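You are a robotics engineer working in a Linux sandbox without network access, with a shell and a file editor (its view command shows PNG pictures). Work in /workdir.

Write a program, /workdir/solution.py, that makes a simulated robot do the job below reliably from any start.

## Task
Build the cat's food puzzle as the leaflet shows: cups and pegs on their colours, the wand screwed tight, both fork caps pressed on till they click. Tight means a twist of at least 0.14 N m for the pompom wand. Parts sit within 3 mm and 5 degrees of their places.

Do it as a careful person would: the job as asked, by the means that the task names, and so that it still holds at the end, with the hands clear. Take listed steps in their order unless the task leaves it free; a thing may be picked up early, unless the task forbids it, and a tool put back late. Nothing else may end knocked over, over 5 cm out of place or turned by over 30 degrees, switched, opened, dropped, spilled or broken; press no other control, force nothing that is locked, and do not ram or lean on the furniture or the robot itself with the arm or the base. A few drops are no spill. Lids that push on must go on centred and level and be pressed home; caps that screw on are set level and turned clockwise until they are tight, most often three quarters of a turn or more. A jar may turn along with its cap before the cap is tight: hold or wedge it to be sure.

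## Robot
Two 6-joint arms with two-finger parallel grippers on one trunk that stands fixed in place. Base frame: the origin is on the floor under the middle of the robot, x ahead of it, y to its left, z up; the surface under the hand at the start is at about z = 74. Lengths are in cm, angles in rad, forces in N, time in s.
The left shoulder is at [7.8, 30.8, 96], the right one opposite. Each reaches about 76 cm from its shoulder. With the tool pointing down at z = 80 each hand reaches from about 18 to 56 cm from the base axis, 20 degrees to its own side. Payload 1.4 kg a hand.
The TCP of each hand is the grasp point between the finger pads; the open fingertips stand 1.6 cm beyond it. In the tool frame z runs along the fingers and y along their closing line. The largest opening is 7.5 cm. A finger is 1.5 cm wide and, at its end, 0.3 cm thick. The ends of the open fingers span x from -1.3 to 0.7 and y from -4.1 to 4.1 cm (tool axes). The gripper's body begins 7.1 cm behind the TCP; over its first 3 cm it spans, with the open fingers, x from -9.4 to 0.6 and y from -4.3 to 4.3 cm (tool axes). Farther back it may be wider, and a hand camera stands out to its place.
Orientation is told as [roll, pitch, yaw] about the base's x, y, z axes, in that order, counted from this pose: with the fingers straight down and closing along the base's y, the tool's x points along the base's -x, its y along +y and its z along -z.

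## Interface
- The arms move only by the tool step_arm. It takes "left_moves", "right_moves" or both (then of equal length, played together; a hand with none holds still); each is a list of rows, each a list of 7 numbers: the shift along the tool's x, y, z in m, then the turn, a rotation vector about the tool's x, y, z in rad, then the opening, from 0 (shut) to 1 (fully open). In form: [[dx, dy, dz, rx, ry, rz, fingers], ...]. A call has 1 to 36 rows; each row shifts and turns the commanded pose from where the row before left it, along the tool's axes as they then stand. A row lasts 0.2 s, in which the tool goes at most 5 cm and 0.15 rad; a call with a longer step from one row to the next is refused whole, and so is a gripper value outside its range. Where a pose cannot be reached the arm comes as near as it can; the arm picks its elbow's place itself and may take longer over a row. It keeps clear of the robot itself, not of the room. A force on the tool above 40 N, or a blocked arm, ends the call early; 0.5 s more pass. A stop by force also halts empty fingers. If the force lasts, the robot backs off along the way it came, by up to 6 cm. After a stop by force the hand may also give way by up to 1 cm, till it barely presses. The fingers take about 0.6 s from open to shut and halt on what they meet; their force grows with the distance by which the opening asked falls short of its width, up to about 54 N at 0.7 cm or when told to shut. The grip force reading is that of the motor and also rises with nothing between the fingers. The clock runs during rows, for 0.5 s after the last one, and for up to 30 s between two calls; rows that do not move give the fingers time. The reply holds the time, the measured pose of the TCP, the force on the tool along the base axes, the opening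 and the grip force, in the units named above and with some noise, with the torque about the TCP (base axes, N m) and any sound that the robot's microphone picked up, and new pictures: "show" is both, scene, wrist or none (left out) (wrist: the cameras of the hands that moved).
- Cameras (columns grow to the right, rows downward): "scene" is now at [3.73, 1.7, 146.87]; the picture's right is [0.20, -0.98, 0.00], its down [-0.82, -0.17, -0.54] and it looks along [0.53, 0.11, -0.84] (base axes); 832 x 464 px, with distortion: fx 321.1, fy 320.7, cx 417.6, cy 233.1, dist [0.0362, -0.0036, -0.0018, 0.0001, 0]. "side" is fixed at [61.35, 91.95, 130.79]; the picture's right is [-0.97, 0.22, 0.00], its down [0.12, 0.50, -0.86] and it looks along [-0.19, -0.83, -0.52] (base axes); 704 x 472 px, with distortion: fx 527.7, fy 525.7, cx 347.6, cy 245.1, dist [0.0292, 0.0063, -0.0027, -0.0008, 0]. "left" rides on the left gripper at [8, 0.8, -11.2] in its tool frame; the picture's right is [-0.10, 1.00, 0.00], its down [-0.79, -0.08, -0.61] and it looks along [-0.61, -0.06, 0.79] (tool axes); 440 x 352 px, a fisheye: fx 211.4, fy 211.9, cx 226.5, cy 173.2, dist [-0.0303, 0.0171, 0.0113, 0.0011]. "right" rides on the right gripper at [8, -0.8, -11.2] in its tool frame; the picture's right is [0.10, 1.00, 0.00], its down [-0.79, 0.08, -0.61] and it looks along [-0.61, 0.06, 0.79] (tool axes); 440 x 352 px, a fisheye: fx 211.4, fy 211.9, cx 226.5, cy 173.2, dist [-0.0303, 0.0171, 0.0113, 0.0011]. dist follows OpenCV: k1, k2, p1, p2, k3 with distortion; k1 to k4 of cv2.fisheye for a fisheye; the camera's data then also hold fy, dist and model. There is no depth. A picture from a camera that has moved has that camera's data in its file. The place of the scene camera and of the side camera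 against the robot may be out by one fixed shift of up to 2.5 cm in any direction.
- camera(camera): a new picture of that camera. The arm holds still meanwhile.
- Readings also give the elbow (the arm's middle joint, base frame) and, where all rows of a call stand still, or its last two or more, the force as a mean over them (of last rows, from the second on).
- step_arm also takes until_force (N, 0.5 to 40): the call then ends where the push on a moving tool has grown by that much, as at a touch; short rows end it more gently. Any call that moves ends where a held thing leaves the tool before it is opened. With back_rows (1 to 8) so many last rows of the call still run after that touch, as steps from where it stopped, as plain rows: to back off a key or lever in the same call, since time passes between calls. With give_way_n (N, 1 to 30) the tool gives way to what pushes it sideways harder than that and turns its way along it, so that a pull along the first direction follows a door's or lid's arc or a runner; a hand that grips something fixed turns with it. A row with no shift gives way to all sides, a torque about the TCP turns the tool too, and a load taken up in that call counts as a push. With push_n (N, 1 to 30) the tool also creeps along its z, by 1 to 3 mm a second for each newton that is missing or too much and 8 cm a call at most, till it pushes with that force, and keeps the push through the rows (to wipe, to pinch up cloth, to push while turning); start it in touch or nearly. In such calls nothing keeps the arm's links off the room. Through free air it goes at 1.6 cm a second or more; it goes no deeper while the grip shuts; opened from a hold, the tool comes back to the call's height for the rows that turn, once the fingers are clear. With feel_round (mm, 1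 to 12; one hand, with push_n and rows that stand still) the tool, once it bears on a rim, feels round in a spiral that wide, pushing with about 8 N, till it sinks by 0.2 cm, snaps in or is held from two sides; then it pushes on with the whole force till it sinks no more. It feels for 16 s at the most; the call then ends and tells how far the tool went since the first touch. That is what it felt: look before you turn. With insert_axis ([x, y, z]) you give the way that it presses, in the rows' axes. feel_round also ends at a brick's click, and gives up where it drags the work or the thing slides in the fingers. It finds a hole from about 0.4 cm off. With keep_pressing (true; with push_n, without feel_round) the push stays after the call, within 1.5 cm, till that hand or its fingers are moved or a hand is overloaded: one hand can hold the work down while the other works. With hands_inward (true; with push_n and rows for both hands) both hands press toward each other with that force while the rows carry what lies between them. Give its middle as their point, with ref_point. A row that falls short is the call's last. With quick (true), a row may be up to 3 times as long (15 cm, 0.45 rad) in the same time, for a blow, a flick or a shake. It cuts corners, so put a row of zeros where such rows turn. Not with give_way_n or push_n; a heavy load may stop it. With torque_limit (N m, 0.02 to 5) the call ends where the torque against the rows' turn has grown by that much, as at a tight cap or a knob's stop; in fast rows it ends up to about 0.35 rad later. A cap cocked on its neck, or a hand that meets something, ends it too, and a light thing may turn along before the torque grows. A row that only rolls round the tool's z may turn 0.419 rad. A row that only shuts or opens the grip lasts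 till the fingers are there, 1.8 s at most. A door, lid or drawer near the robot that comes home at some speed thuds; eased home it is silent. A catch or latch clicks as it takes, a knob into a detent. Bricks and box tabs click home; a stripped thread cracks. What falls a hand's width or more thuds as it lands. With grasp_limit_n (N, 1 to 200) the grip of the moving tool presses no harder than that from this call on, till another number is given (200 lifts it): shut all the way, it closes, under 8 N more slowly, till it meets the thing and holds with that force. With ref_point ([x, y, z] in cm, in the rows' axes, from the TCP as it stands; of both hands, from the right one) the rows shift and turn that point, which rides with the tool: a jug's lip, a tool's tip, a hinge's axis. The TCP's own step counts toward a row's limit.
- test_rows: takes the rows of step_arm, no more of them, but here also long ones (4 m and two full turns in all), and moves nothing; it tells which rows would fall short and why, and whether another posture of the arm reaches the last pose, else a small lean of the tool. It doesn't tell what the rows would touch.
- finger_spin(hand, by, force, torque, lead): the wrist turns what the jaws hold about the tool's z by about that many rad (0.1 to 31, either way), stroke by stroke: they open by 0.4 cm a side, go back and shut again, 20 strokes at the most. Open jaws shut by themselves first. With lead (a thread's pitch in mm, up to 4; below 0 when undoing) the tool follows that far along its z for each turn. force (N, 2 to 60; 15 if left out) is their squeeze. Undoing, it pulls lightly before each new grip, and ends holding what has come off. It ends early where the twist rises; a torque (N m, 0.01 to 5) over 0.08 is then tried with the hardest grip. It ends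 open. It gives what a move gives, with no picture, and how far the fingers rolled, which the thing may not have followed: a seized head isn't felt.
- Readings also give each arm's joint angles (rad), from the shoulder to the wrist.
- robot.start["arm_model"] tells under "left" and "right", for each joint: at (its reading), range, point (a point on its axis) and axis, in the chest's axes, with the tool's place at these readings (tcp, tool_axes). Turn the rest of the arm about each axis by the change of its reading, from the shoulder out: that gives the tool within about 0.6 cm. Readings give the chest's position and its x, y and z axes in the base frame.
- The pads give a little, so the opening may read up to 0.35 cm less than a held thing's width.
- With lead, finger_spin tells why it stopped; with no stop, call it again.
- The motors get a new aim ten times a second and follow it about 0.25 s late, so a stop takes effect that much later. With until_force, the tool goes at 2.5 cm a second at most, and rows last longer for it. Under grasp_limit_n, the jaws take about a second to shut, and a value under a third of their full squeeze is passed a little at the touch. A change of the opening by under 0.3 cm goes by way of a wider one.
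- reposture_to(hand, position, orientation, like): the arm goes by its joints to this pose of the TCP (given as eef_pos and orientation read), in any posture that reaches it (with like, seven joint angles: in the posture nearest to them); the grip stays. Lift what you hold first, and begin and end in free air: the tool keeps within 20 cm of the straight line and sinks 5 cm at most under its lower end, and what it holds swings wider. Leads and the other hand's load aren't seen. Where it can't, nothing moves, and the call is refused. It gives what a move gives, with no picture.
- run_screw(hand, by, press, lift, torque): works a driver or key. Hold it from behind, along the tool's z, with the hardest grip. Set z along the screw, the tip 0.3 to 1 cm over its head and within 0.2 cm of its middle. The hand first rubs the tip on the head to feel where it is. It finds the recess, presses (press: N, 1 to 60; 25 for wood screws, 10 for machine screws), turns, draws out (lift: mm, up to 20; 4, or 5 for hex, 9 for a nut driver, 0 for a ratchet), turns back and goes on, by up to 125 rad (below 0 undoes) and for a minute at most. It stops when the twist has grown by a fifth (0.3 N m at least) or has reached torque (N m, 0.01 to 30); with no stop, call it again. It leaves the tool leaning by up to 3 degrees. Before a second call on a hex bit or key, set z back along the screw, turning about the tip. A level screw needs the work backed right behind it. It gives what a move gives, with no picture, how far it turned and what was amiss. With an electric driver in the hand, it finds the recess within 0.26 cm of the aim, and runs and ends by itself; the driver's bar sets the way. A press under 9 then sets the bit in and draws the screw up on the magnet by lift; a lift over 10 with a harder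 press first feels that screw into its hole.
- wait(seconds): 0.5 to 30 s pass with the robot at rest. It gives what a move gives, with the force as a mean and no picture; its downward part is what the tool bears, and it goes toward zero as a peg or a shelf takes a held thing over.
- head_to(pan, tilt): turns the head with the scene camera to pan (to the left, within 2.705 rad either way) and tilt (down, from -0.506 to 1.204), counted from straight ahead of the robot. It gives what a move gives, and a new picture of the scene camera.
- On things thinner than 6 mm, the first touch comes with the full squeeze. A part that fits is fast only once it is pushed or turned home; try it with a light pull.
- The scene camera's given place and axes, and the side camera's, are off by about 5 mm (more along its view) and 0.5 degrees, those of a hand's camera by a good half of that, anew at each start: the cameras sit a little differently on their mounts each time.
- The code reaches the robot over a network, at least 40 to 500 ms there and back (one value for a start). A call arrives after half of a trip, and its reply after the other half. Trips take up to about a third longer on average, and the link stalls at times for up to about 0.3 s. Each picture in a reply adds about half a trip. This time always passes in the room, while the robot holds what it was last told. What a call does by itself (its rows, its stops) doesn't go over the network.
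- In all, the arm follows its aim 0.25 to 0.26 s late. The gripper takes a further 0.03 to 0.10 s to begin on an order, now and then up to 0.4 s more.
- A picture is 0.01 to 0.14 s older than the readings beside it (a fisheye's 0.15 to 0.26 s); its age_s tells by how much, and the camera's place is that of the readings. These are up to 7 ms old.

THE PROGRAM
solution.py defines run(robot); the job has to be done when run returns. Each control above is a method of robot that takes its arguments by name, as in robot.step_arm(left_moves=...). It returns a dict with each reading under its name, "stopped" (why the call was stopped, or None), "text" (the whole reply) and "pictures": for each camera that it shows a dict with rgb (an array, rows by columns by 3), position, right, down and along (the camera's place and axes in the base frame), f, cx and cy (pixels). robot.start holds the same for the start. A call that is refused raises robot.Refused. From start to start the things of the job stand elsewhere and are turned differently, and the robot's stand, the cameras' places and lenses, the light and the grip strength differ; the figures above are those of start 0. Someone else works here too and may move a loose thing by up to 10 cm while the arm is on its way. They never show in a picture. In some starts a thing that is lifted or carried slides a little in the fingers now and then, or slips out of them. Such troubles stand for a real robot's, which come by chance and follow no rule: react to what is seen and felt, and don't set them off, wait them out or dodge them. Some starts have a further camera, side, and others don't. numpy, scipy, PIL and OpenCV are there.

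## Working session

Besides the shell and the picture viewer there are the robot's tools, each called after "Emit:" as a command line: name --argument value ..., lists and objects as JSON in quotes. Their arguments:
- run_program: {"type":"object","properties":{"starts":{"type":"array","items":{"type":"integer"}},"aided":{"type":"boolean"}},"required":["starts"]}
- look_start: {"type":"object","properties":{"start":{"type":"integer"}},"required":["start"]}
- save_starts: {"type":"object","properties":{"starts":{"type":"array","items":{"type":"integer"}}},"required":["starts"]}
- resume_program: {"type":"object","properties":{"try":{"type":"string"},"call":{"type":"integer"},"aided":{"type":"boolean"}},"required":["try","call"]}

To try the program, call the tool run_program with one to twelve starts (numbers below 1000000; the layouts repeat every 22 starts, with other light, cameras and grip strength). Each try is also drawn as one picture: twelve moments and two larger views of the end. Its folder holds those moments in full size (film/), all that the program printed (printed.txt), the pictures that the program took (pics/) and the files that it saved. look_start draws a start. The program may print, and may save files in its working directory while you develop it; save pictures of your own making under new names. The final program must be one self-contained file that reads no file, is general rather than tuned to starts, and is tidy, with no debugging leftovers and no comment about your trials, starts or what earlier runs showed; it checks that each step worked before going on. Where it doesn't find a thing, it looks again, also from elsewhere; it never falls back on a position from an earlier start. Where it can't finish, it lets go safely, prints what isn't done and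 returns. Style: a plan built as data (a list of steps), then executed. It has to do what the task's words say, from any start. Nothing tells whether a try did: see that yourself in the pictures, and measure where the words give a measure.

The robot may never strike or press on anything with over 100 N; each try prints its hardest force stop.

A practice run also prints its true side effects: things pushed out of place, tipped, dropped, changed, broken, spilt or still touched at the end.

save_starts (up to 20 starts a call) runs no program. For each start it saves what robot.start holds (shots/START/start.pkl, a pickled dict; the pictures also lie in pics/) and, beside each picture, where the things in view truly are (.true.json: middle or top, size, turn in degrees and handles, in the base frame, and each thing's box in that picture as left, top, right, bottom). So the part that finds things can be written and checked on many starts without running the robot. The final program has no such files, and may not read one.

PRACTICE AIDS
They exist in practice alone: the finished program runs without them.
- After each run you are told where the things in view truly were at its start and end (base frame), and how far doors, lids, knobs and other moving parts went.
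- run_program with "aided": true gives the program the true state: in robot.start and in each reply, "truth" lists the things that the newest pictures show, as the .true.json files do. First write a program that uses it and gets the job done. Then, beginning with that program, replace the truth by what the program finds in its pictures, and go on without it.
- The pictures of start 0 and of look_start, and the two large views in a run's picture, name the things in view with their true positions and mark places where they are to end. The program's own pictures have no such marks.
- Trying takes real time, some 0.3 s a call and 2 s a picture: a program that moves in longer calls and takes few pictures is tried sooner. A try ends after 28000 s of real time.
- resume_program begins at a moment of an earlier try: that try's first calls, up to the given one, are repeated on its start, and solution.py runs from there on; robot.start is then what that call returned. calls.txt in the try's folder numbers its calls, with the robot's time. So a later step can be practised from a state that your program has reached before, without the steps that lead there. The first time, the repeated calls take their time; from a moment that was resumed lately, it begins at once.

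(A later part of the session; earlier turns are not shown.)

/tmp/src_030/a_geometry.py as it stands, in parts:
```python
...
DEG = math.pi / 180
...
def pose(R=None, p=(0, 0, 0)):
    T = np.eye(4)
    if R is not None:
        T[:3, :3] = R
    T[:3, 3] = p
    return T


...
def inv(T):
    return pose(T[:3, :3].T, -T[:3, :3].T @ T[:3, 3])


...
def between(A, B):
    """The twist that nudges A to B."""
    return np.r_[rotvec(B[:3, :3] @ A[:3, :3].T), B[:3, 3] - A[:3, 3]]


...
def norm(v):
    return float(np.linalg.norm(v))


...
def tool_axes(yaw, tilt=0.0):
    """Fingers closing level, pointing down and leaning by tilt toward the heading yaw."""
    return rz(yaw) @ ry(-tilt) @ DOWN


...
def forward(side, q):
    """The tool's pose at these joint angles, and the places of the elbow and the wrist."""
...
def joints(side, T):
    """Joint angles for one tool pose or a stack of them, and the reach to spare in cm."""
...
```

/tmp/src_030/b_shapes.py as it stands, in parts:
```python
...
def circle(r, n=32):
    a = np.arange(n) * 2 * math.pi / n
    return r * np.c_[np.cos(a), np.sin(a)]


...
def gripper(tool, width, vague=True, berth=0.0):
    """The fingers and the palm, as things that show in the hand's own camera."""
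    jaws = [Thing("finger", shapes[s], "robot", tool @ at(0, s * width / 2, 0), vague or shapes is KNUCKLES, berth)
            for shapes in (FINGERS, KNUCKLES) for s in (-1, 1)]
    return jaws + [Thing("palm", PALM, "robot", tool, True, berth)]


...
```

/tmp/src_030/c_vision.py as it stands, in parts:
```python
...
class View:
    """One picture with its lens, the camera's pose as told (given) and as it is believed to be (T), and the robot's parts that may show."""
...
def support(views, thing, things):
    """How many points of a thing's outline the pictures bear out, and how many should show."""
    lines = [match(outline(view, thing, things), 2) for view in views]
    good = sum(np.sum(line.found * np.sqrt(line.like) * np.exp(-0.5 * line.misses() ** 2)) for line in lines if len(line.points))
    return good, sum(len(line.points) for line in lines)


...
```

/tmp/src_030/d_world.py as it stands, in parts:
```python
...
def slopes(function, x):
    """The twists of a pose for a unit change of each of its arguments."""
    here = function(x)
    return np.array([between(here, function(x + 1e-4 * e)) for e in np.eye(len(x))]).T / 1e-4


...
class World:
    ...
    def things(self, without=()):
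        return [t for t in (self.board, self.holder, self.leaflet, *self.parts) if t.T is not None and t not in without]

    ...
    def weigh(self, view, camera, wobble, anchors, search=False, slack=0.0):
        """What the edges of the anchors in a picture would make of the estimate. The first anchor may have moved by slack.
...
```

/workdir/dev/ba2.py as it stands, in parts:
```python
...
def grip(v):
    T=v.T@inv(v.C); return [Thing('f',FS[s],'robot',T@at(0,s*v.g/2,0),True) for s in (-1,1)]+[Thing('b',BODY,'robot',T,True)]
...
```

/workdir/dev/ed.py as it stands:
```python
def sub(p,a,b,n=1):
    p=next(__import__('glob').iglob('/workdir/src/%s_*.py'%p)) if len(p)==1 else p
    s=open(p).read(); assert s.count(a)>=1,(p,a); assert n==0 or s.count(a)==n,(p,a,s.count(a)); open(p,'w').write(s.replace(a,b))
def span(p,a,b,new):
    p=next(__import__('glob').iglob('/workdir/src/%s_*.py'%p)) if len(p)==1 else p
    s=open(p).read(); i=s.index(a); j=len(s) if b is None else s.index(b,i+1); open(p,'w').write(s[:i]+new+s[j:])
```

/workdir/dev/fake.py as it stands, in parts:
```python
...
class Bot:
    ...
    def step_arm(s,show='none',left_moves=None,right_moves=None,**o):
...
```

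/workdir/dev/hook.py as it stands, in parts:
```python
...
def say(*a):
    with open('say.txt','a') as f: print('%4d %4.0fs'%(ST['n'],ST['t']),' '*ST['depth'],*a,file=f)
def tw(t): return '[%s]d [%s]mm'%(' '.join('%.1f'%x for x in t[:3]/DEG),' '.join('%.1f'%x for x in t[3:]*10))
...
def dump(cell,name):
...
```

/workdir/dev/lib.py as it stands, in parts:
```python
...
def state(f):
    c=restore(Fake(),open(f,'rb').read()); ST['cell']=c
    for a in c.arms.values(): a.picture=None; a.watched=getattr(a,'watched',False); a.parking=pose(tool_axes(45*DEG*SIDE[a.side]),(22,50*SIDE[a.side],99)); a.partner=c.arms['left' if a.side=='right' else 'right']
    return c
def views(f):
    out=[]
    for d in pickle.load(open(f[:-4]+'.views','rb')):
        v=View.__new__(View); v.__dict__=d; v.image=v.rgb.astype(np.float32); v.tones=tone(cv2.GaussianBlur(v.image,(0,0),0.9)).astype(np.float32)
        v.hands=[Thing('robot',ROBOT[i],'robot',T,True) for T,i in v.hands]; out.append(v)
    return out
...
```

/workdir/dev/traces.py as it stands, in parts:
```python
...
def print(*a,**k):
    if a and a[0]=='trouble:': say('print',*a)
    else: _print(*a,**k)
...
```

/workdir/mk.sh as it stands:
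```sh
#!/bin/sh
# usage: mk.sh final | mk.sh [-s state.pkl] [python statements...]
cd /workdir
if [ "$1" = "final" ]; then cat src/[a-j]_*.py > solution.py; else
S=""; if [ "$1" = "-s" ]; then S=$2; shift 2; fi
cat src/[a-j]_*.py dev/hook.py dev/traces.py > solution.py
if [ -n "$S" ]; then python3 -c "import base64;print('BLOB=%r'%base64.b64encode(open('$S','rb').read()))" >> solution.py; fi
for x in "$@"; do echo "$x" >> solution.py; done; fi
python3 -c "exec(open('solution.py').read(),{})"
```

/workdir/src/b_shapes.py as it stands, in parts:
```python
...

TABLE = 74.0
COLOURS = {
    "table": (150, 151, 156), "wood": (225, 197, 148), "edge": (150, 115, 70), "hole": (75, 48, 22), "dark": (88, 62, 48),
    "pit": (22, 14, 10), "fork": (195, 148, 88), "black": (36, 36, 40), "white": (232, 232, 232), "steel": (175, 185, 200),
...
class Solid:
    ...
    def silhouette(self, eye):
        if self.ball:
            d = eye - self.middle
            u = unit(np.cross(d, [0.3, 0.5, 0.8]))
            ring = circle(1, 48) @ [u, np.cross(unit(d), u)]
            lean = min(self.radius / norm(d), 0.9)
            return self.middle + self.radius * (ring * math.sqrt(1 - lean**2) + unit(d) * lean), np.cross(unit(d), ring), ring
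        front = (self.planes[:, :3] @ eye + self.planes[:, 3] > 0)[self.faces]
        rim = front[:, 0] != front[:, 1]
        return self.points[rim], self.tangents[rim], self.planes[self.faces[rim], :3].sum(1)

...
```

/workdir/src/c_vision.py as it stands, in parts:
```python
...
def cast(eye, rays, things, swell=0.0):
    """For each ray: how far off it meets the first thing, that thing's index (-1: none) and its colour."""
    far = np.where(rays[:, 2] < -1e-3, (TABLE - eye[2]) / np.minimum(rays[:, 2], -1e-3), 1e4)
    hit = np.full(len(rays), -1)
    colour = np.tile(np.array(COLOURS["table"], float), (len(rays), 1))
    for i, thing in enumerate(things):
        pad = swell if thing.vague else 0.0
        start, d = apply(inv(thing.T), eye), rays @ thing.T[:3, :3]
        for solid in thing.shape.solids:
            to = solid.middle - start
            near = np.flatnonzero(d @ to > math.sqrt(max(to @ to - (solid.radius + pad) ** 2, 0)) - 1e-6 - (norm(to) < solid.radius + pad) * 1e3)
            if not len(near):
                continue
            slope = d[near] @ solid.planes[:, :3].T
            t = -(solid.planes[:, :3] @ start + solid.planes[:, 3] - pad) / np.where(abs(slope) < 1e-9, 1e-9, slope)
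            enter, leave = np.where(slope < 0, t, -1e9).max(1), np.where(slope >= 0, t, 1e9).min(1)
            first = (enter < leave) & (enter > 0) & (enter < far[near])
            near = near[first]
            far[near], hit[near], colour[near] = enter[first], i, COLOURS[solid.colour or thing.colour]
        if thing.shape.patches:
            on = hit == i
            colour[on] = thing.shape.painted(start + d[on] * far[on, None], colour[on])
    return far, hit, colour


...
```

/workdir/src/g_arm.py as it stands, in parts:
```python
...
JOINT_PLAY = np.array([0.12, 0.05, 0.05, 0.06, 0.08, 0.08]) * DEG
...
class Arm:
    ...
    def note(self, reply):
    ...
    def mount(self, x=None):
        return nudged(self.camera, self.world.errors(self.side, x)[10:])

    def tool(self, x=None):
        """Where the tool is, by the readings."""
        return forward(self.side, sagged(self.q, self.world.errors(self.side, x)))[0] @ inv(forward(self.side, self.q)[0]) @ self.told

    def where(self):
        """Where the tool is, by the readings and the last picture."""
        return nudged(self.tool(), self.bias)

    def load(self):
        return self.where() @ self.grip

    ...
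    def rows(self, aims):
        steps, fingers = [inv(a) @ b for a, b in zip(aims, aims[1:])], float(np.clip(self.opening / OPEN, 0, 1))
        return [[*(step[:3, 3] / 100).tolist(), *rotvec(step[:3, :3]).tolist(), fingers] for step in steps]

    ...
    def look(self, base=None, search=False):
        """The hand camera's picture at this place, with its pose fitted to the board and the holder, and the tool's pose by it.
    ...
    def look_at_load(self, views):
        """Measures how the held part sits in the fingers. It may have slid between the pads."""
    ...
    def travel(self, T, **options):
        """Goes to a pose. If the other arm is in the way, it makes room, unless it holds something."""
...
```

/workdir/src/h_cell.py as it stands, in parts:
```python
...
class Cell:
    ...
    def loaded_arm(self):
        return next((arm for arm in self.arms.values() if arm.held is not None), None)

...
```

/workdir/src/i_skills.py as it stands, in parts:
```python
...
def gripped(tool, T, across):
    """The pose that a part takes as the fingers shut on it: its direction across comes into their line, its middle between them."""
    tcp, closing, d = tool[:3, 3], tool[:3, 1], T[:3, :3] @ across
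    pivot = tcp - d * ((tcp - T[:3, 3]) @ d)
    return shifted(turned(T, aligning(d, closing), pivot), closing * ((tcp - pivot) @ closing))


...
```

```bash
cd /workdir && sed -n 175,245p src/c_vision.py; cat src/d_world.py | sed -n 1,60p; cat > /tmp/h.py <<'E'
import sys; sys.path.insert(0,'dev')
from lib import *
D=pickle.load(open('runs/034_start49/hyst.pkl','rb'))
im=np.full((3*260,6*260,3),255,np.uint8)
for b in range(3):
    d=D[45*b:45*b+45]; side=d[0][0]
    qa=np.array([joints(side,x[4])[0] for x in d]); qm=np.array([joints(side,x[5])[0] for x in d])
    lag=(qa-qm)[1:]*1000; need=(qa[1:]-qm[:-1])*1000
    print(side,d[0][1],'lag mean',lag.mean(0),'sd',lag.std(0), 'q reading vs ik',(np.array([x[6] for x in d])-qm).std(0)*1000)
    for j in range(6):
        o=np.array([130+260*j,130+260*b]); cv2.line(im,tuple(o-(125,0)),tuple(o+(125,0)),(200,200,200)); cv2.line(im,tuple(o-(0,125)),tuple(o+(0,125)),(200,200,200))
        for x,y,e in zip(need[:,j],lag[:,j],d[1:]): cv2.circle(im,tuple((o+np.clip((x*2,-y*8),-125,125)).astype(int)),2,(0,0,255) if e[3] else (255,0,0),-1)
cv2.imwrite('v/a.png',im)
E
python3 /tmp/h.py
```

```text
    line.pixels = line.pixels + offset[:, None] * line.normals
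    line.like = np.minimum(like[rows, j], 1)
    line.found = (line.like > 0.28) & (b >= a) & (b >= c)
    return line


def seek(lines, about, spread, tries=1500, rounds=4):
    """Searches for the twist of a thing about a point that lays its outlines best on their pictures.

    The columns of spread are the twists it may take, each as long as is likely. Returns their weights and the score."""
    best, score, dice = np.zeros(spread.shape[1]), 0.0, np.random.default_rng(0)
    samples = [(line, dice.permutation(len(line.points))[:150 // len(lines)]) for line in lines if len(line.points) >= 6]
    for k in range(rounds if samples else 0):
        weights = np.vstack([best, best + dice.normal(size=(tries, len(best))) * 1.2 * 0.4**k])
        twists, gap, likes = weights @ spread.T, max(1.3, 2.6 - 0.5 * k), []
        turns = Rotation.from_rotvec(twists[:, :3]).as_matrix().transpose(0, 2, 1)
        for line, some in samples:
            view = line.view
            pixels = view.project(about + (apply(line.thing.T, line.points[some]) - about) @ turns + twists[:, None, 3:])
            inside, outside = (view.sample(pixels + s * gap * line.normals[some], view.tones, cv2.INTER_LINEAR) for s in (-1, 1))
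            likes.append(likeness(inside - outside, line.steps[some]) * view.shows(pixels))
        scores = np.hstack(likes).mean(1) - 0.003 * np.sum(weights**2, 1)
        best, score = weights[scores.argmax()], scores.max()
    return best, score


def levers(line, about):
    """How each miss of an outline grows with a twist of its thing about a point."""
    points = apply(line.thing.T, line.points)
    here = line.view.project(points)
    pull = np.stack([np.sum((line.view.project(points + 0.01 * e) - here) * line.normals, 1) for e in np.eye(3)], 1) / 0.01
    return np.c_[np.cross(points - about, pull), pull]


def trust(line, reach):
    """Weights of an outline's points in a fit: those far off count little, and many count as fewer."""
    scale = max(0.45, reach / 5)
    return line.found / (1 + (line.misses() / scale) ** 2) ** 1.5 / (scale**2 * max(1.5, math.sqrt(line.found.sum()) / 5))


def fit(views, thing, things, freedom, reaches=(6, 4, 2.5, 2)):
    """Fits a thing's pose to pictures. The columns of freedom are the twists it may take, each as long as is likely.

    Blur makes a thing look a little stouter or slimmer than it is, so that is fitted along."""
    start, x = thing.T, np.zeros(freedom.shape[1] + 1)
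    for reach in reaches:
        lines = [match(outline(view, thing, things), reach) for view in views]
        for _ in range(4):
            H, g = np.eye(len(x)), x.copy()
            for line in lines:
                if len(line.points):
                    J, w = np.c_[levers(line, thing.T[:3, 3]) @ freedom, np.full(len(line.points), BLUR)], trust(line, reach)
                    H += J.T @ (J * w[:, None])
                    g += J.T @ (w * (line.misses() + BLUR * x[-1]))
            x = x - np.linalg.solve(H, g)
            thing.T = nudged(start, freedom @ x[:-1])


def support(views, thing, things):
    """How many points of a thing's outline the pictures bear out, and how many should show."""
    lines = [match(outline(view, thing, things), 2) for view in views]
    good = sum(np.sum(line.found * np.sqrt(line.like) * np.exp(-0.5 * line.misses() ** 2)) for line in lines if len(line.points))
    return good, sum(len(line.points) for line in lines)


def shown_well(views, thing, things):
    """How well the pictures bear out a thing at its pose, from 0 to about 1."""
    good, shown = support(views, thing, things)
    return good / (shown + 3) if shown >= 8 else 0.0


# ----------------------------------------------------------------------------- what is known


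def sagged(q, errors):
    """True joint angles from read ones: each joint has an offset, and four of them give under the arm's weight."""
    forearm = q[1] + q[2] - math.pi / 2
    hand = math.cos(forearm + q[3]) * math.sin(q[4])
    load = [0, math.sin(q[1]) + 0.8 * math.cos(forearm) + 0.3 * hand, math.cos(forearm) + 0.4 * hand, hand,
            math.sin(forearm + q[3]) * math.cos(q[4]), 0]
    return q + errors[:6] + load * np.r_[0, errors[6:10], 0]


def slopes(function, x):
    """The twists of a pose for a unit change of each of its arguments."""
    here = function(x)
    return np.array([between(here, function(x + 1e-4 * e)) for e in np.eye(len(x))]).T / 1e-4


def level_freedom(shift, turn, lift=0.001):
    return np.diag([0, 0, turn, shift, shift, lift])[:, 2:]


@dataclass
class Finding:
    """An estimate, with the camera's pose, and how many points of an outline bear it out, of those that should show."""
    good: int
    shown: int
    x: np.ndarray
    cov: np.ndarray
    camera: np.ndarray

    @property
    def share(self):
        return self.good / max(self.shown, 1)


class World:
    """The things on the table, and one joint estimate of the errors of arms and cameras and of the places of board and holder."""

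    SLOTS = {"left": slice(0, 16), "right": slice(16, 32), "head": slice(32, 38), "board": slice(38, 41), "holder": slice(41, 44)}

    def __init__(self):
        arm = [0.04] * 6 + [0.015] * 4 + [0.004] * 3 + [0.25] * 3
        self.x = np.zeros(44)
        self.cov = np.diag(np.r_[arm, arm, [0.01] * 3, [1.5] * 3, [0.1, 3, 3] * 2] ** 2)
        self.board, self.holder = Thing("board", SHAPES["board"], "wood"), Thing("holder", SHAPES["holder"], "dark")
        self.leaflet = Thing("leaflet", SHAPES["leaflet"], "paper")
        self.parts, self.last_seen = [], {}

    @property
    def bases(self):
        return [t for t in (self.board, self.holder) if t.T is not None]

    def things(self, without=()):
        return [t for t in (self.board, self.holder, self.leaflet, *self.parts) if t.T is not None and t not in without]

    def obstacles(self, without=()):
        """What a hand must keep clear of. A lost part may still be where it was last, until it has been looked for."""
        return self.things(without) + [ghost for part, ghost in self.last_seen.items() if part.T is None and ghost.vague] + [TRUNK]

left 10 lag mean [-1.48 -1.93 -1.8   4.69 -0.4  -1.69] sd [1.46 3.82 6.01 5.8  3.67 4.06] q reading vs ik [0.64 0.92 1.15 1.18 0.79 1.05]
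left 48 lag mean [-0.12  1.55 -4.41  4.18 -1.87  1.73] sd [1.62 3.41 6.06 6.6  3.75 3.27] q reading vs ik [0.5  0.83 1.58 1.49 1.21 0.72]
right 30 lag mean [ 1.07  2.83 -2.55  0.81  1.41  1.93] sd [1.52 2.89 5.16 5.05 3.94 3.25] q reading vs ik [0.62 0.73 1.29 1.4  0.84 0.71]
```

View /workdir/v/a.png

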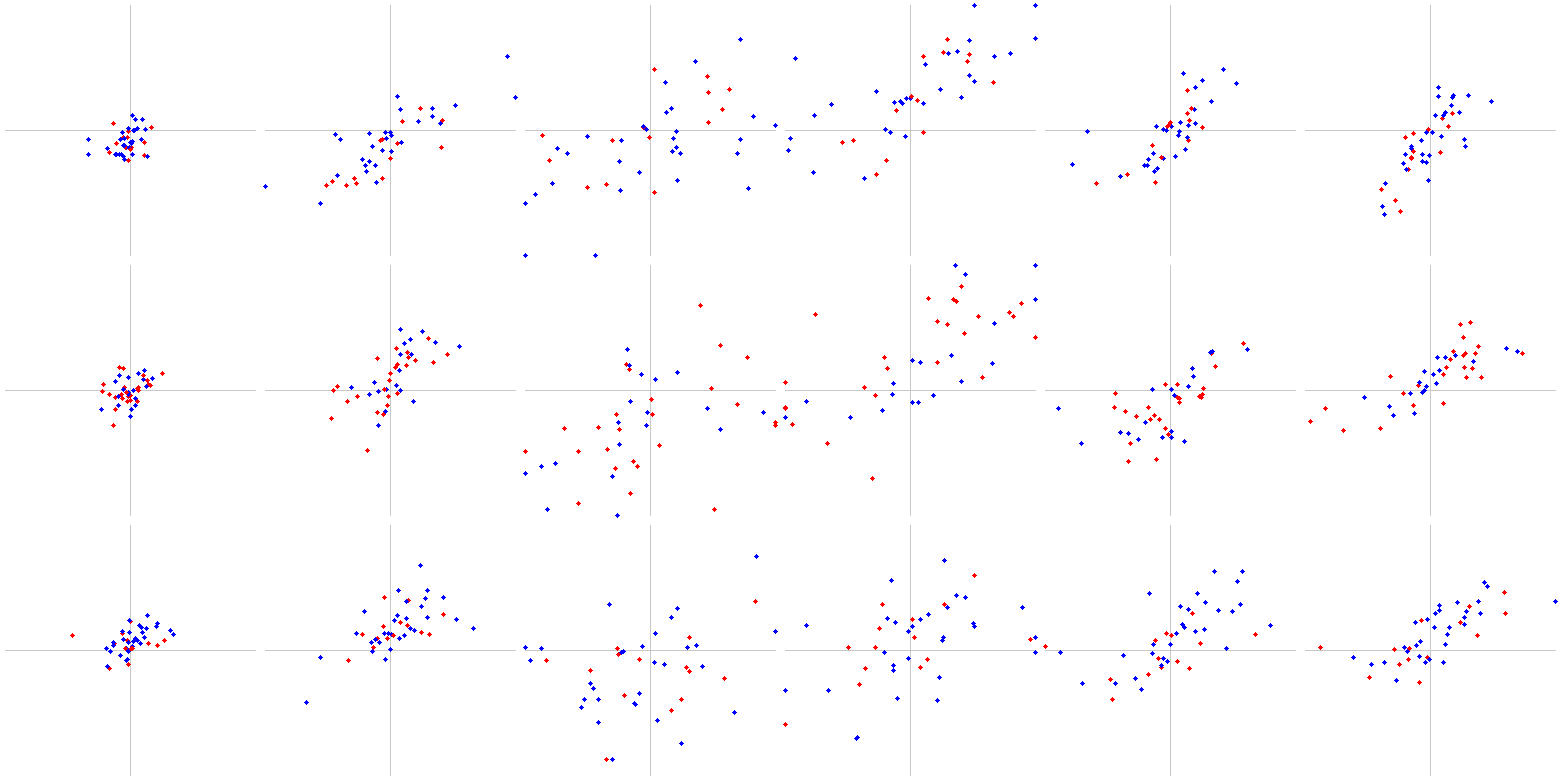

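```bash
cd /workdir && cat > /tmp/h.py <<'E'
import sys; sys.path.insert(0,'dev')
from lib import *
D=pickle.load(open('runs/034_start49/hyst.pkl','rb'))
for b in range(3):
    d=D[45*b:45*b+45]; side=d[0][0]
    lag=np.array([between(x[5],x[4]) for x in d])*np.repeat((1/DEG,10),3)
    step=np.array([between(a[4],x[4]) for a,x in zip(d,d[1:])])*np.repeat((1/DEG,10),3)
    print(side,d[0][1],'mean',lag.mean(0),'sd',lag.std(0),'step sd',step.std(0))
    X=np.c_[step,np.ones(44)]; B=np.linalg.lstsq(X,lag[1:],rcond=None)[0]; print(' res',(lag[1:]-X@B).std(0)*math.sqrt(44/37)); 
    X=np.c_[step,lag[:-1],np.ones(44)]; B=np.linalg.lstsq(X,lag[1:],rcond=None)[0]; print(' res2',(lag[1:]-X@B).std(0)*math.sqrt(44/31), 'diag',np.diag(B[:6]),np.diag(B[6:12]))
    small=np.linalg.norm(step[:,3:],axis=1)<2.5; print(' small',small.sum(),lag[1:][small].std(0),' still2',lag[[x[3]==2 for x in d]].std(0),'still0',lag[[x[3]==0 for x in d]].std(0))
    qa=np.array([joints(side,x[4])[0] for x in d]); qm=np.array([x[6] for x in d]); L=(qa-qm)*1000; S=np.diff(qa,axis=0)*1000
    for j in range(6):
        best=[]
        for w in (1,2,4,8,16):
            X=np.c_[np.tanh((S[:,j]+L[:-1,j]-L[:,j].mean())/w),np.ones(44)]; B=np.linalg.lstsq(X,L[1:,j],rcond=None)[0]; best.append(((L[1:,j]-X@B).std().round(2),w,B[0].round(1)))
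        print('   J%d sd %.1f'%(j+1,L[:,j].std()),*map(float,min(best)),end=';')
    print()
E
python3 /tmp/h.py
```

```text
left 10 mean [ 0.01  0.06 -0.02 -0.28  0.79  1.26] sd [0.2  0.24 0.22 0.64 0.54 0.77] step sd [0.99 1.3  0.85 2.97 2.73 2.27]
 res [0.14 0.15 0.15 0.61 0.46 0.69]
 res2 [0.14 0.15 0.14 0.63 0.38 0.63] diag [0.16 0.15 0.24 0.   0.08 0.05] [0.17 0.1  0.17 0.01 0.57 0.38]
 small 17 [0.14 0.22 0.17 0.59 0.5  0.8 ]  still2 [0.21 0.23 0.22 0.65 0.56 0.66] still0 [0.2  0.25 0.21 0.63 0.53 0.81]
   J1 sd 1.6 1.46 1.0 0.6;   J2 sd 3.9 2.45 16.0 4.7;   J3 sd 6.0 5.01 16.0 4.0;   J4 sd 5.7 3.86 16.0 5.5;   J5 sd 3.6 2.28 16.0 4.9;   J6 sd 3.8 2.22 16.0 5.5;
left 48 mean [-0.12  0.12 -0.02  0.24 -0.41  0.17] sd [0.2  0.27 0.16 0.79 0.83 1.16] step sd [1.32 1.26 1.13 2.38 3.61 2.36]
 res [0.11 0.2  0.12 0.75 0.78 0.79]
 res2 [0.1  0.2  0.12 0.55 0.58 0.8 ] diag [ 0.15  0.16  0.11 -0.03  0.09  0.18] [ 0.26 -0.19  0.13  0.59  0.52  0.06]
 small 11 [0.18 0.35 0.13 0.68 0.97 1.22]  still2 [0.23 0.27 0.15 0.82 0.91 1.2 ] still0 [0.14 0.28 0.17 0.74 0.72 1.06]
   J1 sd 1.7 1.6 16.0 2.0;   J2 sd 3.4 2.25 4.0 3.1;   J3 sd 5.7 4.94 16.0 4.1;   J4 sd 6.3 4.06 16.0 5.9;   J5 sd 3.7 2.52 16.0 3.9;   J6 sd 3.4 1.93 16.0 4.0;
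right 30 mean [-0.04  0.02 -0.07  0.04  0.51 -0.54] sd [0.18 0.19 0.21 0.5  0.54 0.77] step sd [1.19 0.98 1.38 2.69 2.64 2.97]
 res [0.14 0.13 0.15 0.47 0.52 0.63]
 res2 [0.14 0.11 0.15 0.49 0.45 0.64] diag [0.12 0.1  0.12 0.02 0.11 0.04] [ 0.05  0.23  0.28  0.29  0.5  -0.38]
 small 13 [0.17 0.16 0.19 0.43 0.62 0.83]  still2 [0.16 0.17 0.18 0.54 0.5  0.9 ] still0 [0.19 0.19 0.21 0.49 0.55 0.69]
   J1 sd 1.4 1.23 2.0 0.8;   J2 sd 3.1 2.0 16.0 3.4;   J3 sd 5.3 4.77 16.0 1.6;   J4 sd 5.2 4.31 16.0 3.0;   J5 sd 3.7 2.57 16.0 3.8;   J6 sd 3.5 1.91 16.0 4.0;
```

```bash
cd /workdir && sed -n 60,137p src/d_world.py; cat > /tmp/x.py <<'E'
def bring_board_near(cell):
    out=[]; world=cell.world
    for side,p,yaw,tilt in (('left',(50,20,82),-15,30),):
        arm=cell.arms[side]; T0=pose(tool_axes(yaw*DEG,tilt*DEG),p); arm.travel(T0,opening=1.0,look=True); arm.look(world.board,True)
        world.adopt_=world.adopt
        q0=joints(side,arm.aim)[0]
        for j,a in ((0,0.003),(4,0.008),(5,0.012),(3,0.008)):
            for k in (2,3,2,1,0,-1,-2,-3,-2,-1,0,1,2):
                q=q0.copy(); q[j]+=a*k; aim=forward(side,q)[0]
                r=arm.robot.step_arm(**{side+'_moves':arm.rows([arm.aim,aim,aim,aim])},show='wrist'); arm.note(r); arm.aim=aim
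                view=View(arm.picture); view.hands=gripper(arm.tool(),arm.width)
                J=slopes(lambda q:forward(side,q)[0]@arm.camera,arm.q); wob=np.outer(J[:,j],J[:,j])*0.01**2+(J*JOINT_PLAY)@(J*JOINT_PLAY).T
                f=world.weigh(view,lambda x:arm.tool(x)@arm.mount(x),wob+np.diag([5e-4]*3+[0.03]*3)**2,[world.board],True,0.0)
                out.append((j,k,arm.q,joints(side,arm.told)[0],arm.tool(),f.camera@inv(arm.mount())))
                say(j,k,(joints(side,arm.told)[0]-q0)[j]*1000,tw(between(out[-1][-2],out[-1][-1])),f.good)
    pickle.dump(out,open('lash.pkl','wb')); raise TimeoutError
E
./mk.sh -s runs/031_start49/st/0018.pkl "$(cat /tmp/x.py)"
```

```text
    def arrange(self):
        for base in self.bases:
            yaw, x, y = self.x[self.SLOTS[base.kind]]
            base.T = at(x, y, TABLE, yaw)
        for part in self.parts:
            if part.carrier is not None and part.carrier.T is not None:
                part.T = part.carrier.T @ part.local

    def loosen(self, base, shift, turn, T=None):
        """Allows for the board or the holder having moved by about so much, or to about T."""
        slot = self.SLOTS[base.kind]
        self.cov[slot, slot] += np.diag([turn, shift, shift]) ** 2
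        if T is not None:
            self.x[slot], base.T = (heading(T), T[0, 3], T[1, 3]), T
            self.arrange()

    def lose(self, part, T, fell=False):
        """Notes that a part is no longer at the pose T, and has to be looked for."""
        self.last_seen[part], part.fitted = Thing(part.kind, part.shape, part.colour, T, not fell), None
        part.put(None)

    def errors(self, source, x=None):
        return (self.x if x is None else x)[self.SLOTS[source]]

    def weigh(self, view, camera, wobble, anchors, search=False, slack=0.0):
        """What the edges of the anchors in a picture would make of the estimate. The first anchor may have moved by slack.

        camera gives the picture's pose from the estimate, and wobble is the covariance of what a single picture adds to it."""
        x0, n, things = self.x.copy(), len(self.x), self.things()
        cov = block_diag(self.cov, wobble)
        if slack:
            cov[(self.SLOTS[anchors[0].kind],) * 2] += np.diag([slack / 16, slack, slack]) ** 2
        moves_camera = np.c_[slopes(camera, x0), np.eye(6)]

        def place(z):
            self.x = x0 + z[:n]
            self.arrange()
            view.T = nudged(camera(self.x), z[n:])
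            return z

        def moves(thing):
            """The twist of a thing against the camera, about the camera, for a change of each unknown."""
            twists = -moves_camera
            if thing.kind in self.SLOTS:
                twists[2:5, self.SLOTS[thing.kind]] += np.eye(3)
                twists[3:, self.SLOTS[thing.kind].start] += np.cross(UP, view.eye - thing.T[:3, 3])
            return twists

        z = place(np.zeros(n + 6))
        if search:
            line = outline(view, anchors[0], things)
            M = moves(line.thing)
            spread = np.linalg.cholesky(M @ cov @ M.T)
            z = place(cov @ M.T @ np.linalg.solve(spread.T, seek([line], view.eye, spread)[0]))
        prior = H = np.linalg.inv(cov)
        for reach in (5, 3, 2):
            lines = [match(outline(view, t, things), reach) for t in anchors]
            for _ in range(3):
                H, g = prior.copy(), prior @ z
                for line in lines:
                    if line.found.sum() > 8:
                        J, w = levers(line, view.eye) @ moves(line.thing), trust(line, reach)
                        H += J.T @ (J * w[:, None])
                        g += J.T @ (w * line.misses())
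                z = place(z - np.linalg.solve(H, g))
        finding = Finding(int(lines[0].agreeing().sum()), len(lines[0].points), self.x, np.linalg.inv(H)[:n, :n], view.T)
        place(np.zeros(n + 6))
        return finding

    def adopt(self, view, finding):
        """Takes over a finding if its picture bears it out; returns whether it does."""
        if finding.share > 0.35:
            self.x, self.cov, view.T = finding.x, finding.cov, finding.camera
            self.arrange()
        return finding.share > 0.35
```

Emit:
resume_program --try "runs/031_start49" --call 18

```text
start 49: the program ran to its end; ended at 199 s after 53 calls; force stops 0; side effects: none; picture: runs/035_start49/film.png
truly, at the start (base frame, cm): puzzle board middle [54.2, 19.3, 75.6], turned -88.0 degrees; treat cup middle [40.7, 41.0, 75.5], turned -61.0 degrees; cup lid middle [67.9, 58.1, 75.5], turned 109.0 degrees; treat cup middle [49.4, 40.5, 75.5], turned 116.0 degrees; cup lid middle [39.4, 64.0, 75.5], turned 149.0 degrees; treat cup middle [34.0, 12.3, 75.5], turned -48.0 degrees; cup lid middle [53.5, 48.9, 75.5], turned -13.0 degrees; wavy fence middle [38.1, -4.8, 76.6], turned -91.0 degrees; wavy fence middle [38.0, -8.8, 76.6], turned -91.0 degrees; wavy fence middle [37.9, -12.7, 76.6], turned -91.0 degrees; tall peg middle [51.0, -7.4, 77.9], turned -91.0 degrees; tall peg middle [46.6, -5.0, 77.9], turned -91.0 degrees; tall peg middle [46.4, -14.2, 77.9], turned -91.0 degrees; short peg middle [57.1, -1.0, 76.2], turned -12.0 degrees; short peg middle [65.7, -1.4, 76.2], turned 82.0 degrees; drum fork middle [37.8, -17.7, 78.1], turned -91.0 degrees
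truly, at the end (base frame, cm): puzzle board middle [54.2, 19.3, 75.6], turned -88.0 degrees; treat cup middle [40.7, 41.0, 75.5], turned -61.0 degrees; cup lid middle [67.9, 58.1, 75.5], turned 109.0 degrees; treat cup middle [49.4, 40.5, 75.5], turned 116.0 degrees; cup lid middle [39.4, 64.0, 75.5], turned 149.0 degrees; treat cup middle [34.0, 12.3, 75.5], turned -48.0 degrees; cup lid middle [53.5, 48.9, 75.5], turned -13.0 degrees; wavy fence middle [38.1, -4.8, 76.6], turned -91.0 degrees; wavy fence middle [38.0, -8.8, 76.6], turned -91.0 degrees; wavy fence middle [37.9, -12.7, 76.6], turned -91.0 degrees; tall peg middle [51.0, -7.4, 77.9], turned -91.0 degrees; tall peg middle [46.6, -5.0, 77.9], turned -91.0 degrees; tall peg middle [46.4, -14.2, 77.9], turned -91.0 degrees; short peg middle [57.1, -1.0, 76.2], turned -12.0 degrees; short peg middle [65.7, -1.4, 76.2], turned 82.0 degrees; drum fork middle [37.8, -17.7, 78.1], turned -91.0 degrees
e.dump(out,open('lash.pkl','wb')); raise TimeoutError
                                            ^^^^^^^^^^^^^^^^^^
TimeoutError
```

```bash
cd /workdir; head -54 runs/035_start49/say.txt | sed -E 's/^ *[0-9]+ +[0-9]+s +//; s/([0-9]\.[0-9])[0-9]{3,}/\1/' | cut -c1-100
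```

```text
= look l good 565 bias [0.1 0.0 -0.1]d [0.0 -0.1 -0.4]mm
0 2 7.0 [0.1 0.0 0.1]d [0.5 1.6 -0.2]mm 556
0 3 9.0 [0.1 -0.0 0.1]d [0.8 1.5 -0.2]mm 560
0 2 7.5 [0.1 -0.0 0.1]d [0.7 0.9 -0.4]mm 562
0 1 4.2 [0.1 -0.0 -0.1]d [0.4 -0.5 -0.1]mm 564
0 0 3.4 [0.0 -0.0 -0.1]d [0.3 -0.7 -0.2]mm 561
0 -1 0.8 [0.0 0.0 -0.1]d [0.4 -0.9 -0.5]mm 578
0 -2 -3.5 [0.1 0.0 -0.1]d [0.1 -0.5 -0.4]mm 564
0 -3 -6.6 [0.1 -0.0 -0.1]d [0.4 -0.6 -0.2]mm 570
0 -2 -3.8 [0.1 0.0 0.1]d [0.5 0.9 -0.3]mm 574
0 -1 -1.3 [0.1 -0.0 0.2]d [1.0 1.7 -0.4]mm 570
0 0 -0.1 [0.1 -0.0 0.1]d [0.7 1.4 -0.2]mm 562
0 1 3.5 [0.1 -0.0 0.2]d [1.1 1.7 -0.3]mm 567
0 2 6.6 [0.1 0.0 0.2]d [0.7 1.6 -0.5]mm 575
4 2 15.4 [0.1 -0.0 -0.1]d [0.1 -0.3 -0.1]mm 567
4 3 21.9 [0.1 -0.0 -0.1]d [0.2 -0.5 -0.1]mm 563
4 2 14.9 [0.3 -0.1 -0.0]d [0.6 -0.2 0.0]mm 569
4 1 10.7 [0.1 -0.0 -0.0]d [0.6 -0.1 -0.6]mm 570
4 0 6.9 [0.1 0.0 -0.1]d [0.4 -0.3 -0.6]mm 553
4 -1 -5.3 [0.1 0.0 -0.1]d [0.4 -0.6 -0.6]mm 554
4 -2 -8.6 [0.1 -0.0 0.0]d [0.7 0.3 -0.5]mm 549
4 -3 -16.5 [0.1 -0.1 0.0]d [0.4 0.6 -0.2]mm 552
4 -2 -17.6 [0.2 -0.0 -0.0]d [0.5 -0.0 -0.3]mm 558
4 -1 -11.8 [0.1 -0.0 -0.0]d [0.5 0.0 -0.1]mm 551
4 0 -3.2 [0.1 -0.0 0.0]d [0.7 0.2 -0.3]mm 559
4 1 5.7 [0.0 -0.1 -0.0]d [0.5 -0.2 -0.1]mm 570
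4 2 14.3 [0.1 -0.1 -0.1]d [0.4 -0.3 0.1]mm 566
5 2 20.0 [0.1 0.0 -0.0]d [0.5 0.9 -0.7]mm 559
5 3 33.4 [0.1 0.0 -0.0]d [0.6 0.9 -0.6]mm 576
5 2 25.7 [0.1 -0.0 -0.1]d [0.5 0.1 -0.2]mm 574
5 1 11.8 [0.1 0.0 -0.1]d [0.3 0.1 -0.4]mm 568
5 0 -0.6 [-0.0 -0.1 0.2]d [1.0 1.0 0.4]mm 553
5 -1 -6.5 [0.1 0.0 -0.1]d [0.2 -0.0 -0.5]mm 564
5 -2 -22.1 [0.1 -0.0 -0.0]d [0.5 0.5 -0.2]mm 569
5 -3 -30.1 [0.0 -0.0 -0.0]d [0.7 0.3 -0.2]mm 563
5 -2 -31.0 [0.0 -0.0 0.0]d [0.6 0.5 -0.1]mm 566
5 -1 -14.7 [0.0 -0.0 -0.0]d [0.7 0.3 -0.4]mm 563
5 0 -6.5 [0.1 0.0 -0.2]d [0.5 0.0 -0.4]mm 559
5 1 7.4 [0.1 -0.0 0.0]d [0.6 1.0 -0.0]mm 577
5 2 15.8 [0.1 -0.0 -0.1]d [0.5 0.1 -0.1]mm 578
3 2 11.9 [0.0 -0.0 -0.0]d [0.3 -0.1 -0.1]mm 549
3 3 17.1 [0.1 0.0 -0.0]d [0.2 0.0 -0.5]mm 560
3 2 10.1 [0.1 0.0 -0.0]d [0.3 0.0 -0.4]mm 560
3 1 6.8 [-0.0 -0.0 -0.0]d [0.4 -0.1 -0.5]mm 554
3 0 2.5 [0.1 0.1 0.0]d [0.2 0.6 -0.7]mm 557
3 -1 -2.3 [0.0 -0.0 0.0]d [0.6 0.4 -0.4]mm 571
3 -2 -14.1 [0.1 -0.1 0.0]d [0.7 0.8 -0.3]mm 558
3 -3 -20.4 [0.0 -0.0 -0.0]d [0.3 0.2 -0.1]mm 560
3 -2 -19.8 [0.1 -0.1 -0.0]d [0.4 -0.1 -0.1]mm 560
3 -1 -13.1 [0.1 0.0 -0.1]d [0.1 -0.3 -0.4]mm 565
3 0 -1.1 [0.1 -0.1 -0.1]d [0.6 -0.1 -0.6]mm 561
3 1 3.6 [0.0 -0.1 -0.1]d [0.4 -0.4 -0.2]mm 569
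3 2 12.4 [0.1 -0.0 0.1]d [0.6 1.0 -0.3]mm 557
Traceback (most recent call last):
```

```bash
cd /workdir
cp -r src /tmp/src_033; cat > /tmp/g.py <<'E'
import sys; sys.path.insert(0,'dev')
from lib import *
import re
for st in (46,49,50,54,58):
  L=open(f'runs/031_start{st}/say.txt').read()
  out=[]
  for f in sorted(glob.glob(f'runs/031_start{st}/o/*load_f*.jpg')):
    n=f.split('/')[-1][:4]; c=state(f'runs/031_start{st}/lk/{n}.pkl'); a=c.loaded_arm()
    if a.width>2: continue
    vs=views(f'runs/031_start{st}/lk/{n}.pkl'); tool=vs[0].tool
    if len(vs)<2 or len(out)>=7: continue
    d=np.array([1.,0,0])*np.sign(a.grip[1,0]); a.across=d
    a.grip=inv(tool)@gripped(tool,tool@a.grip,d); a.look_at_load(vs); P=tool@a.grip; m=between(gripped(tool,P,d),P)
    out.append('%s %.1f/%.1f %.0f%%'%(a.held.kind[:2],m[2]/DEG,m[3:]@tool[:3,1]*10,100*np.divide(*support(vs[:1],a.held,c.world.things()))))
  print(st,a.side,' | '.join(out))
E
python3 /tmp/g.py
python3 - <<'E'
import sys; sys.path.insert(0,'dev')
from ed import *
sub('b','''        front = (self.planes[:, :3] @ eye + self.planes[:, 3] > 0)[self.faces]
''','''        front = (self.planes[:, :3] @ eye + self.planes[:, 3])[self.faces] > GRAZING * np.linalg.norm(self.points - eye, axis=1)[:, None]
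''')
sub('b','''TABLE = 74.0
''','''TABLE = 74.0
GRAZING = 0.09  # a face seen more flatly than this mirrors what lies behind it
''')
sub('c','''            enter, leave = np.where(slope < 0, t, -1e9).max(1), np.where(slope >= 0, t, 1e9).min(1)
            first = (enter < leave) & (enter > 0) & (enter < far[near])
''','''            face = np.arange(len(near)), np.where(slope < 0, t, -1e9).argmax(1)
            enter, leave = t[face], np.where(slope >= 0, t, 1e9).min(1)
            first = (enter < leave) & (enter > 0) & (enter < far[near]) & ((slope[face] < -GRAZING) | thing.vague)
''')
E
python3 /tmp/g.py
```

```text
46 right fe 0.2/-0.2 55% | fe 0.2/-0.2 47% | fe 0.2/-0.2 94% | fe 0.3/-0.0 56% | fe -0.3/-0.5 46% | fe -0.5/-0.3 97% | fe 0.2/-0.0 83%
49 left fe -0.3/-0.1 58% | fe 0.0/0.3 58% | fe 0.3/0.3 96% | fe 0.0/-0.0 68% | fe 0.6/1.2 84% | fe 0.2/0.3 78% | fe 0.8/1.2 81%
50 right fo 0.9/0.7 72% | fo 0.5/0.6 68% | fo 0.9/0.2 78% | fo 0.2/0.5 83% | fo -0.1/0.2 93% | fo -0.3/0.1 90% | fo -0.1/0.3 88%
54 right fo -0.4/-0.0 82% | fe 0.7/0.0 42% | fe 1.1/0.4 45% | fe 1.8/1.1 49% | fe 0.5/-0.2 45% | fe 1.1/0.6 48% | fe 1.2/0.8 43%
58 right fo 0.8/0.3 87% | fo 0.7/0.8 81% | fo 0.6/0.4 87% | fo 0.3/0.0 94% | fo 0.2/0.4 87% | fo 0.3/0.2 80% | fo 0.3/0.2 84%
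46 right fe 0.4/0.0 83% | fe -0.2/-0.6 79% | fe 0.1/-0.2 85% | fe -0.1/-0.4 80% | fe -0.4/-0.6 75% | fe -0.5/-0.1 90% | fe -0.2/-0.4 83%
49 left fe -0.2/-0.2 89% | fe 0.1/0.3 65% | fe 0.3/0.1 80% | fe 0.2/0.1 82% | fe 0.1/0.5 66% | fe 0.1/0.4 67% | fe 0.1/0.3 65%
50 right fo -0.1/0.1 78% | fo 0.1/-0.0 75% | fo -0.1/-0.2 83% | fo -0.1/0.6 89% | fo -0.2/0.3 78% | fo 0.2/0.3 73% | fo -0.2/-0.3 75%
54 right fo -0.2/-0.1 83% | fe 0.3/-0.3 66% | fe 0.1/-0.1 69% | fe 0.0/0.2 67% | fe 0.3/-0.3 81% | fe -0.2/-0.1 73% | fe -0.1/-0.0 57%
58 right fo 0.6/0.2 91% | fo 0.8/0.6 83% | fo 0.6/0.3 86% | fo 0.0/-0.1 97% | fo -0.1/0.1 86% | fo 0.1/0.0 86% | fo -0.0/-0.1 83%
```

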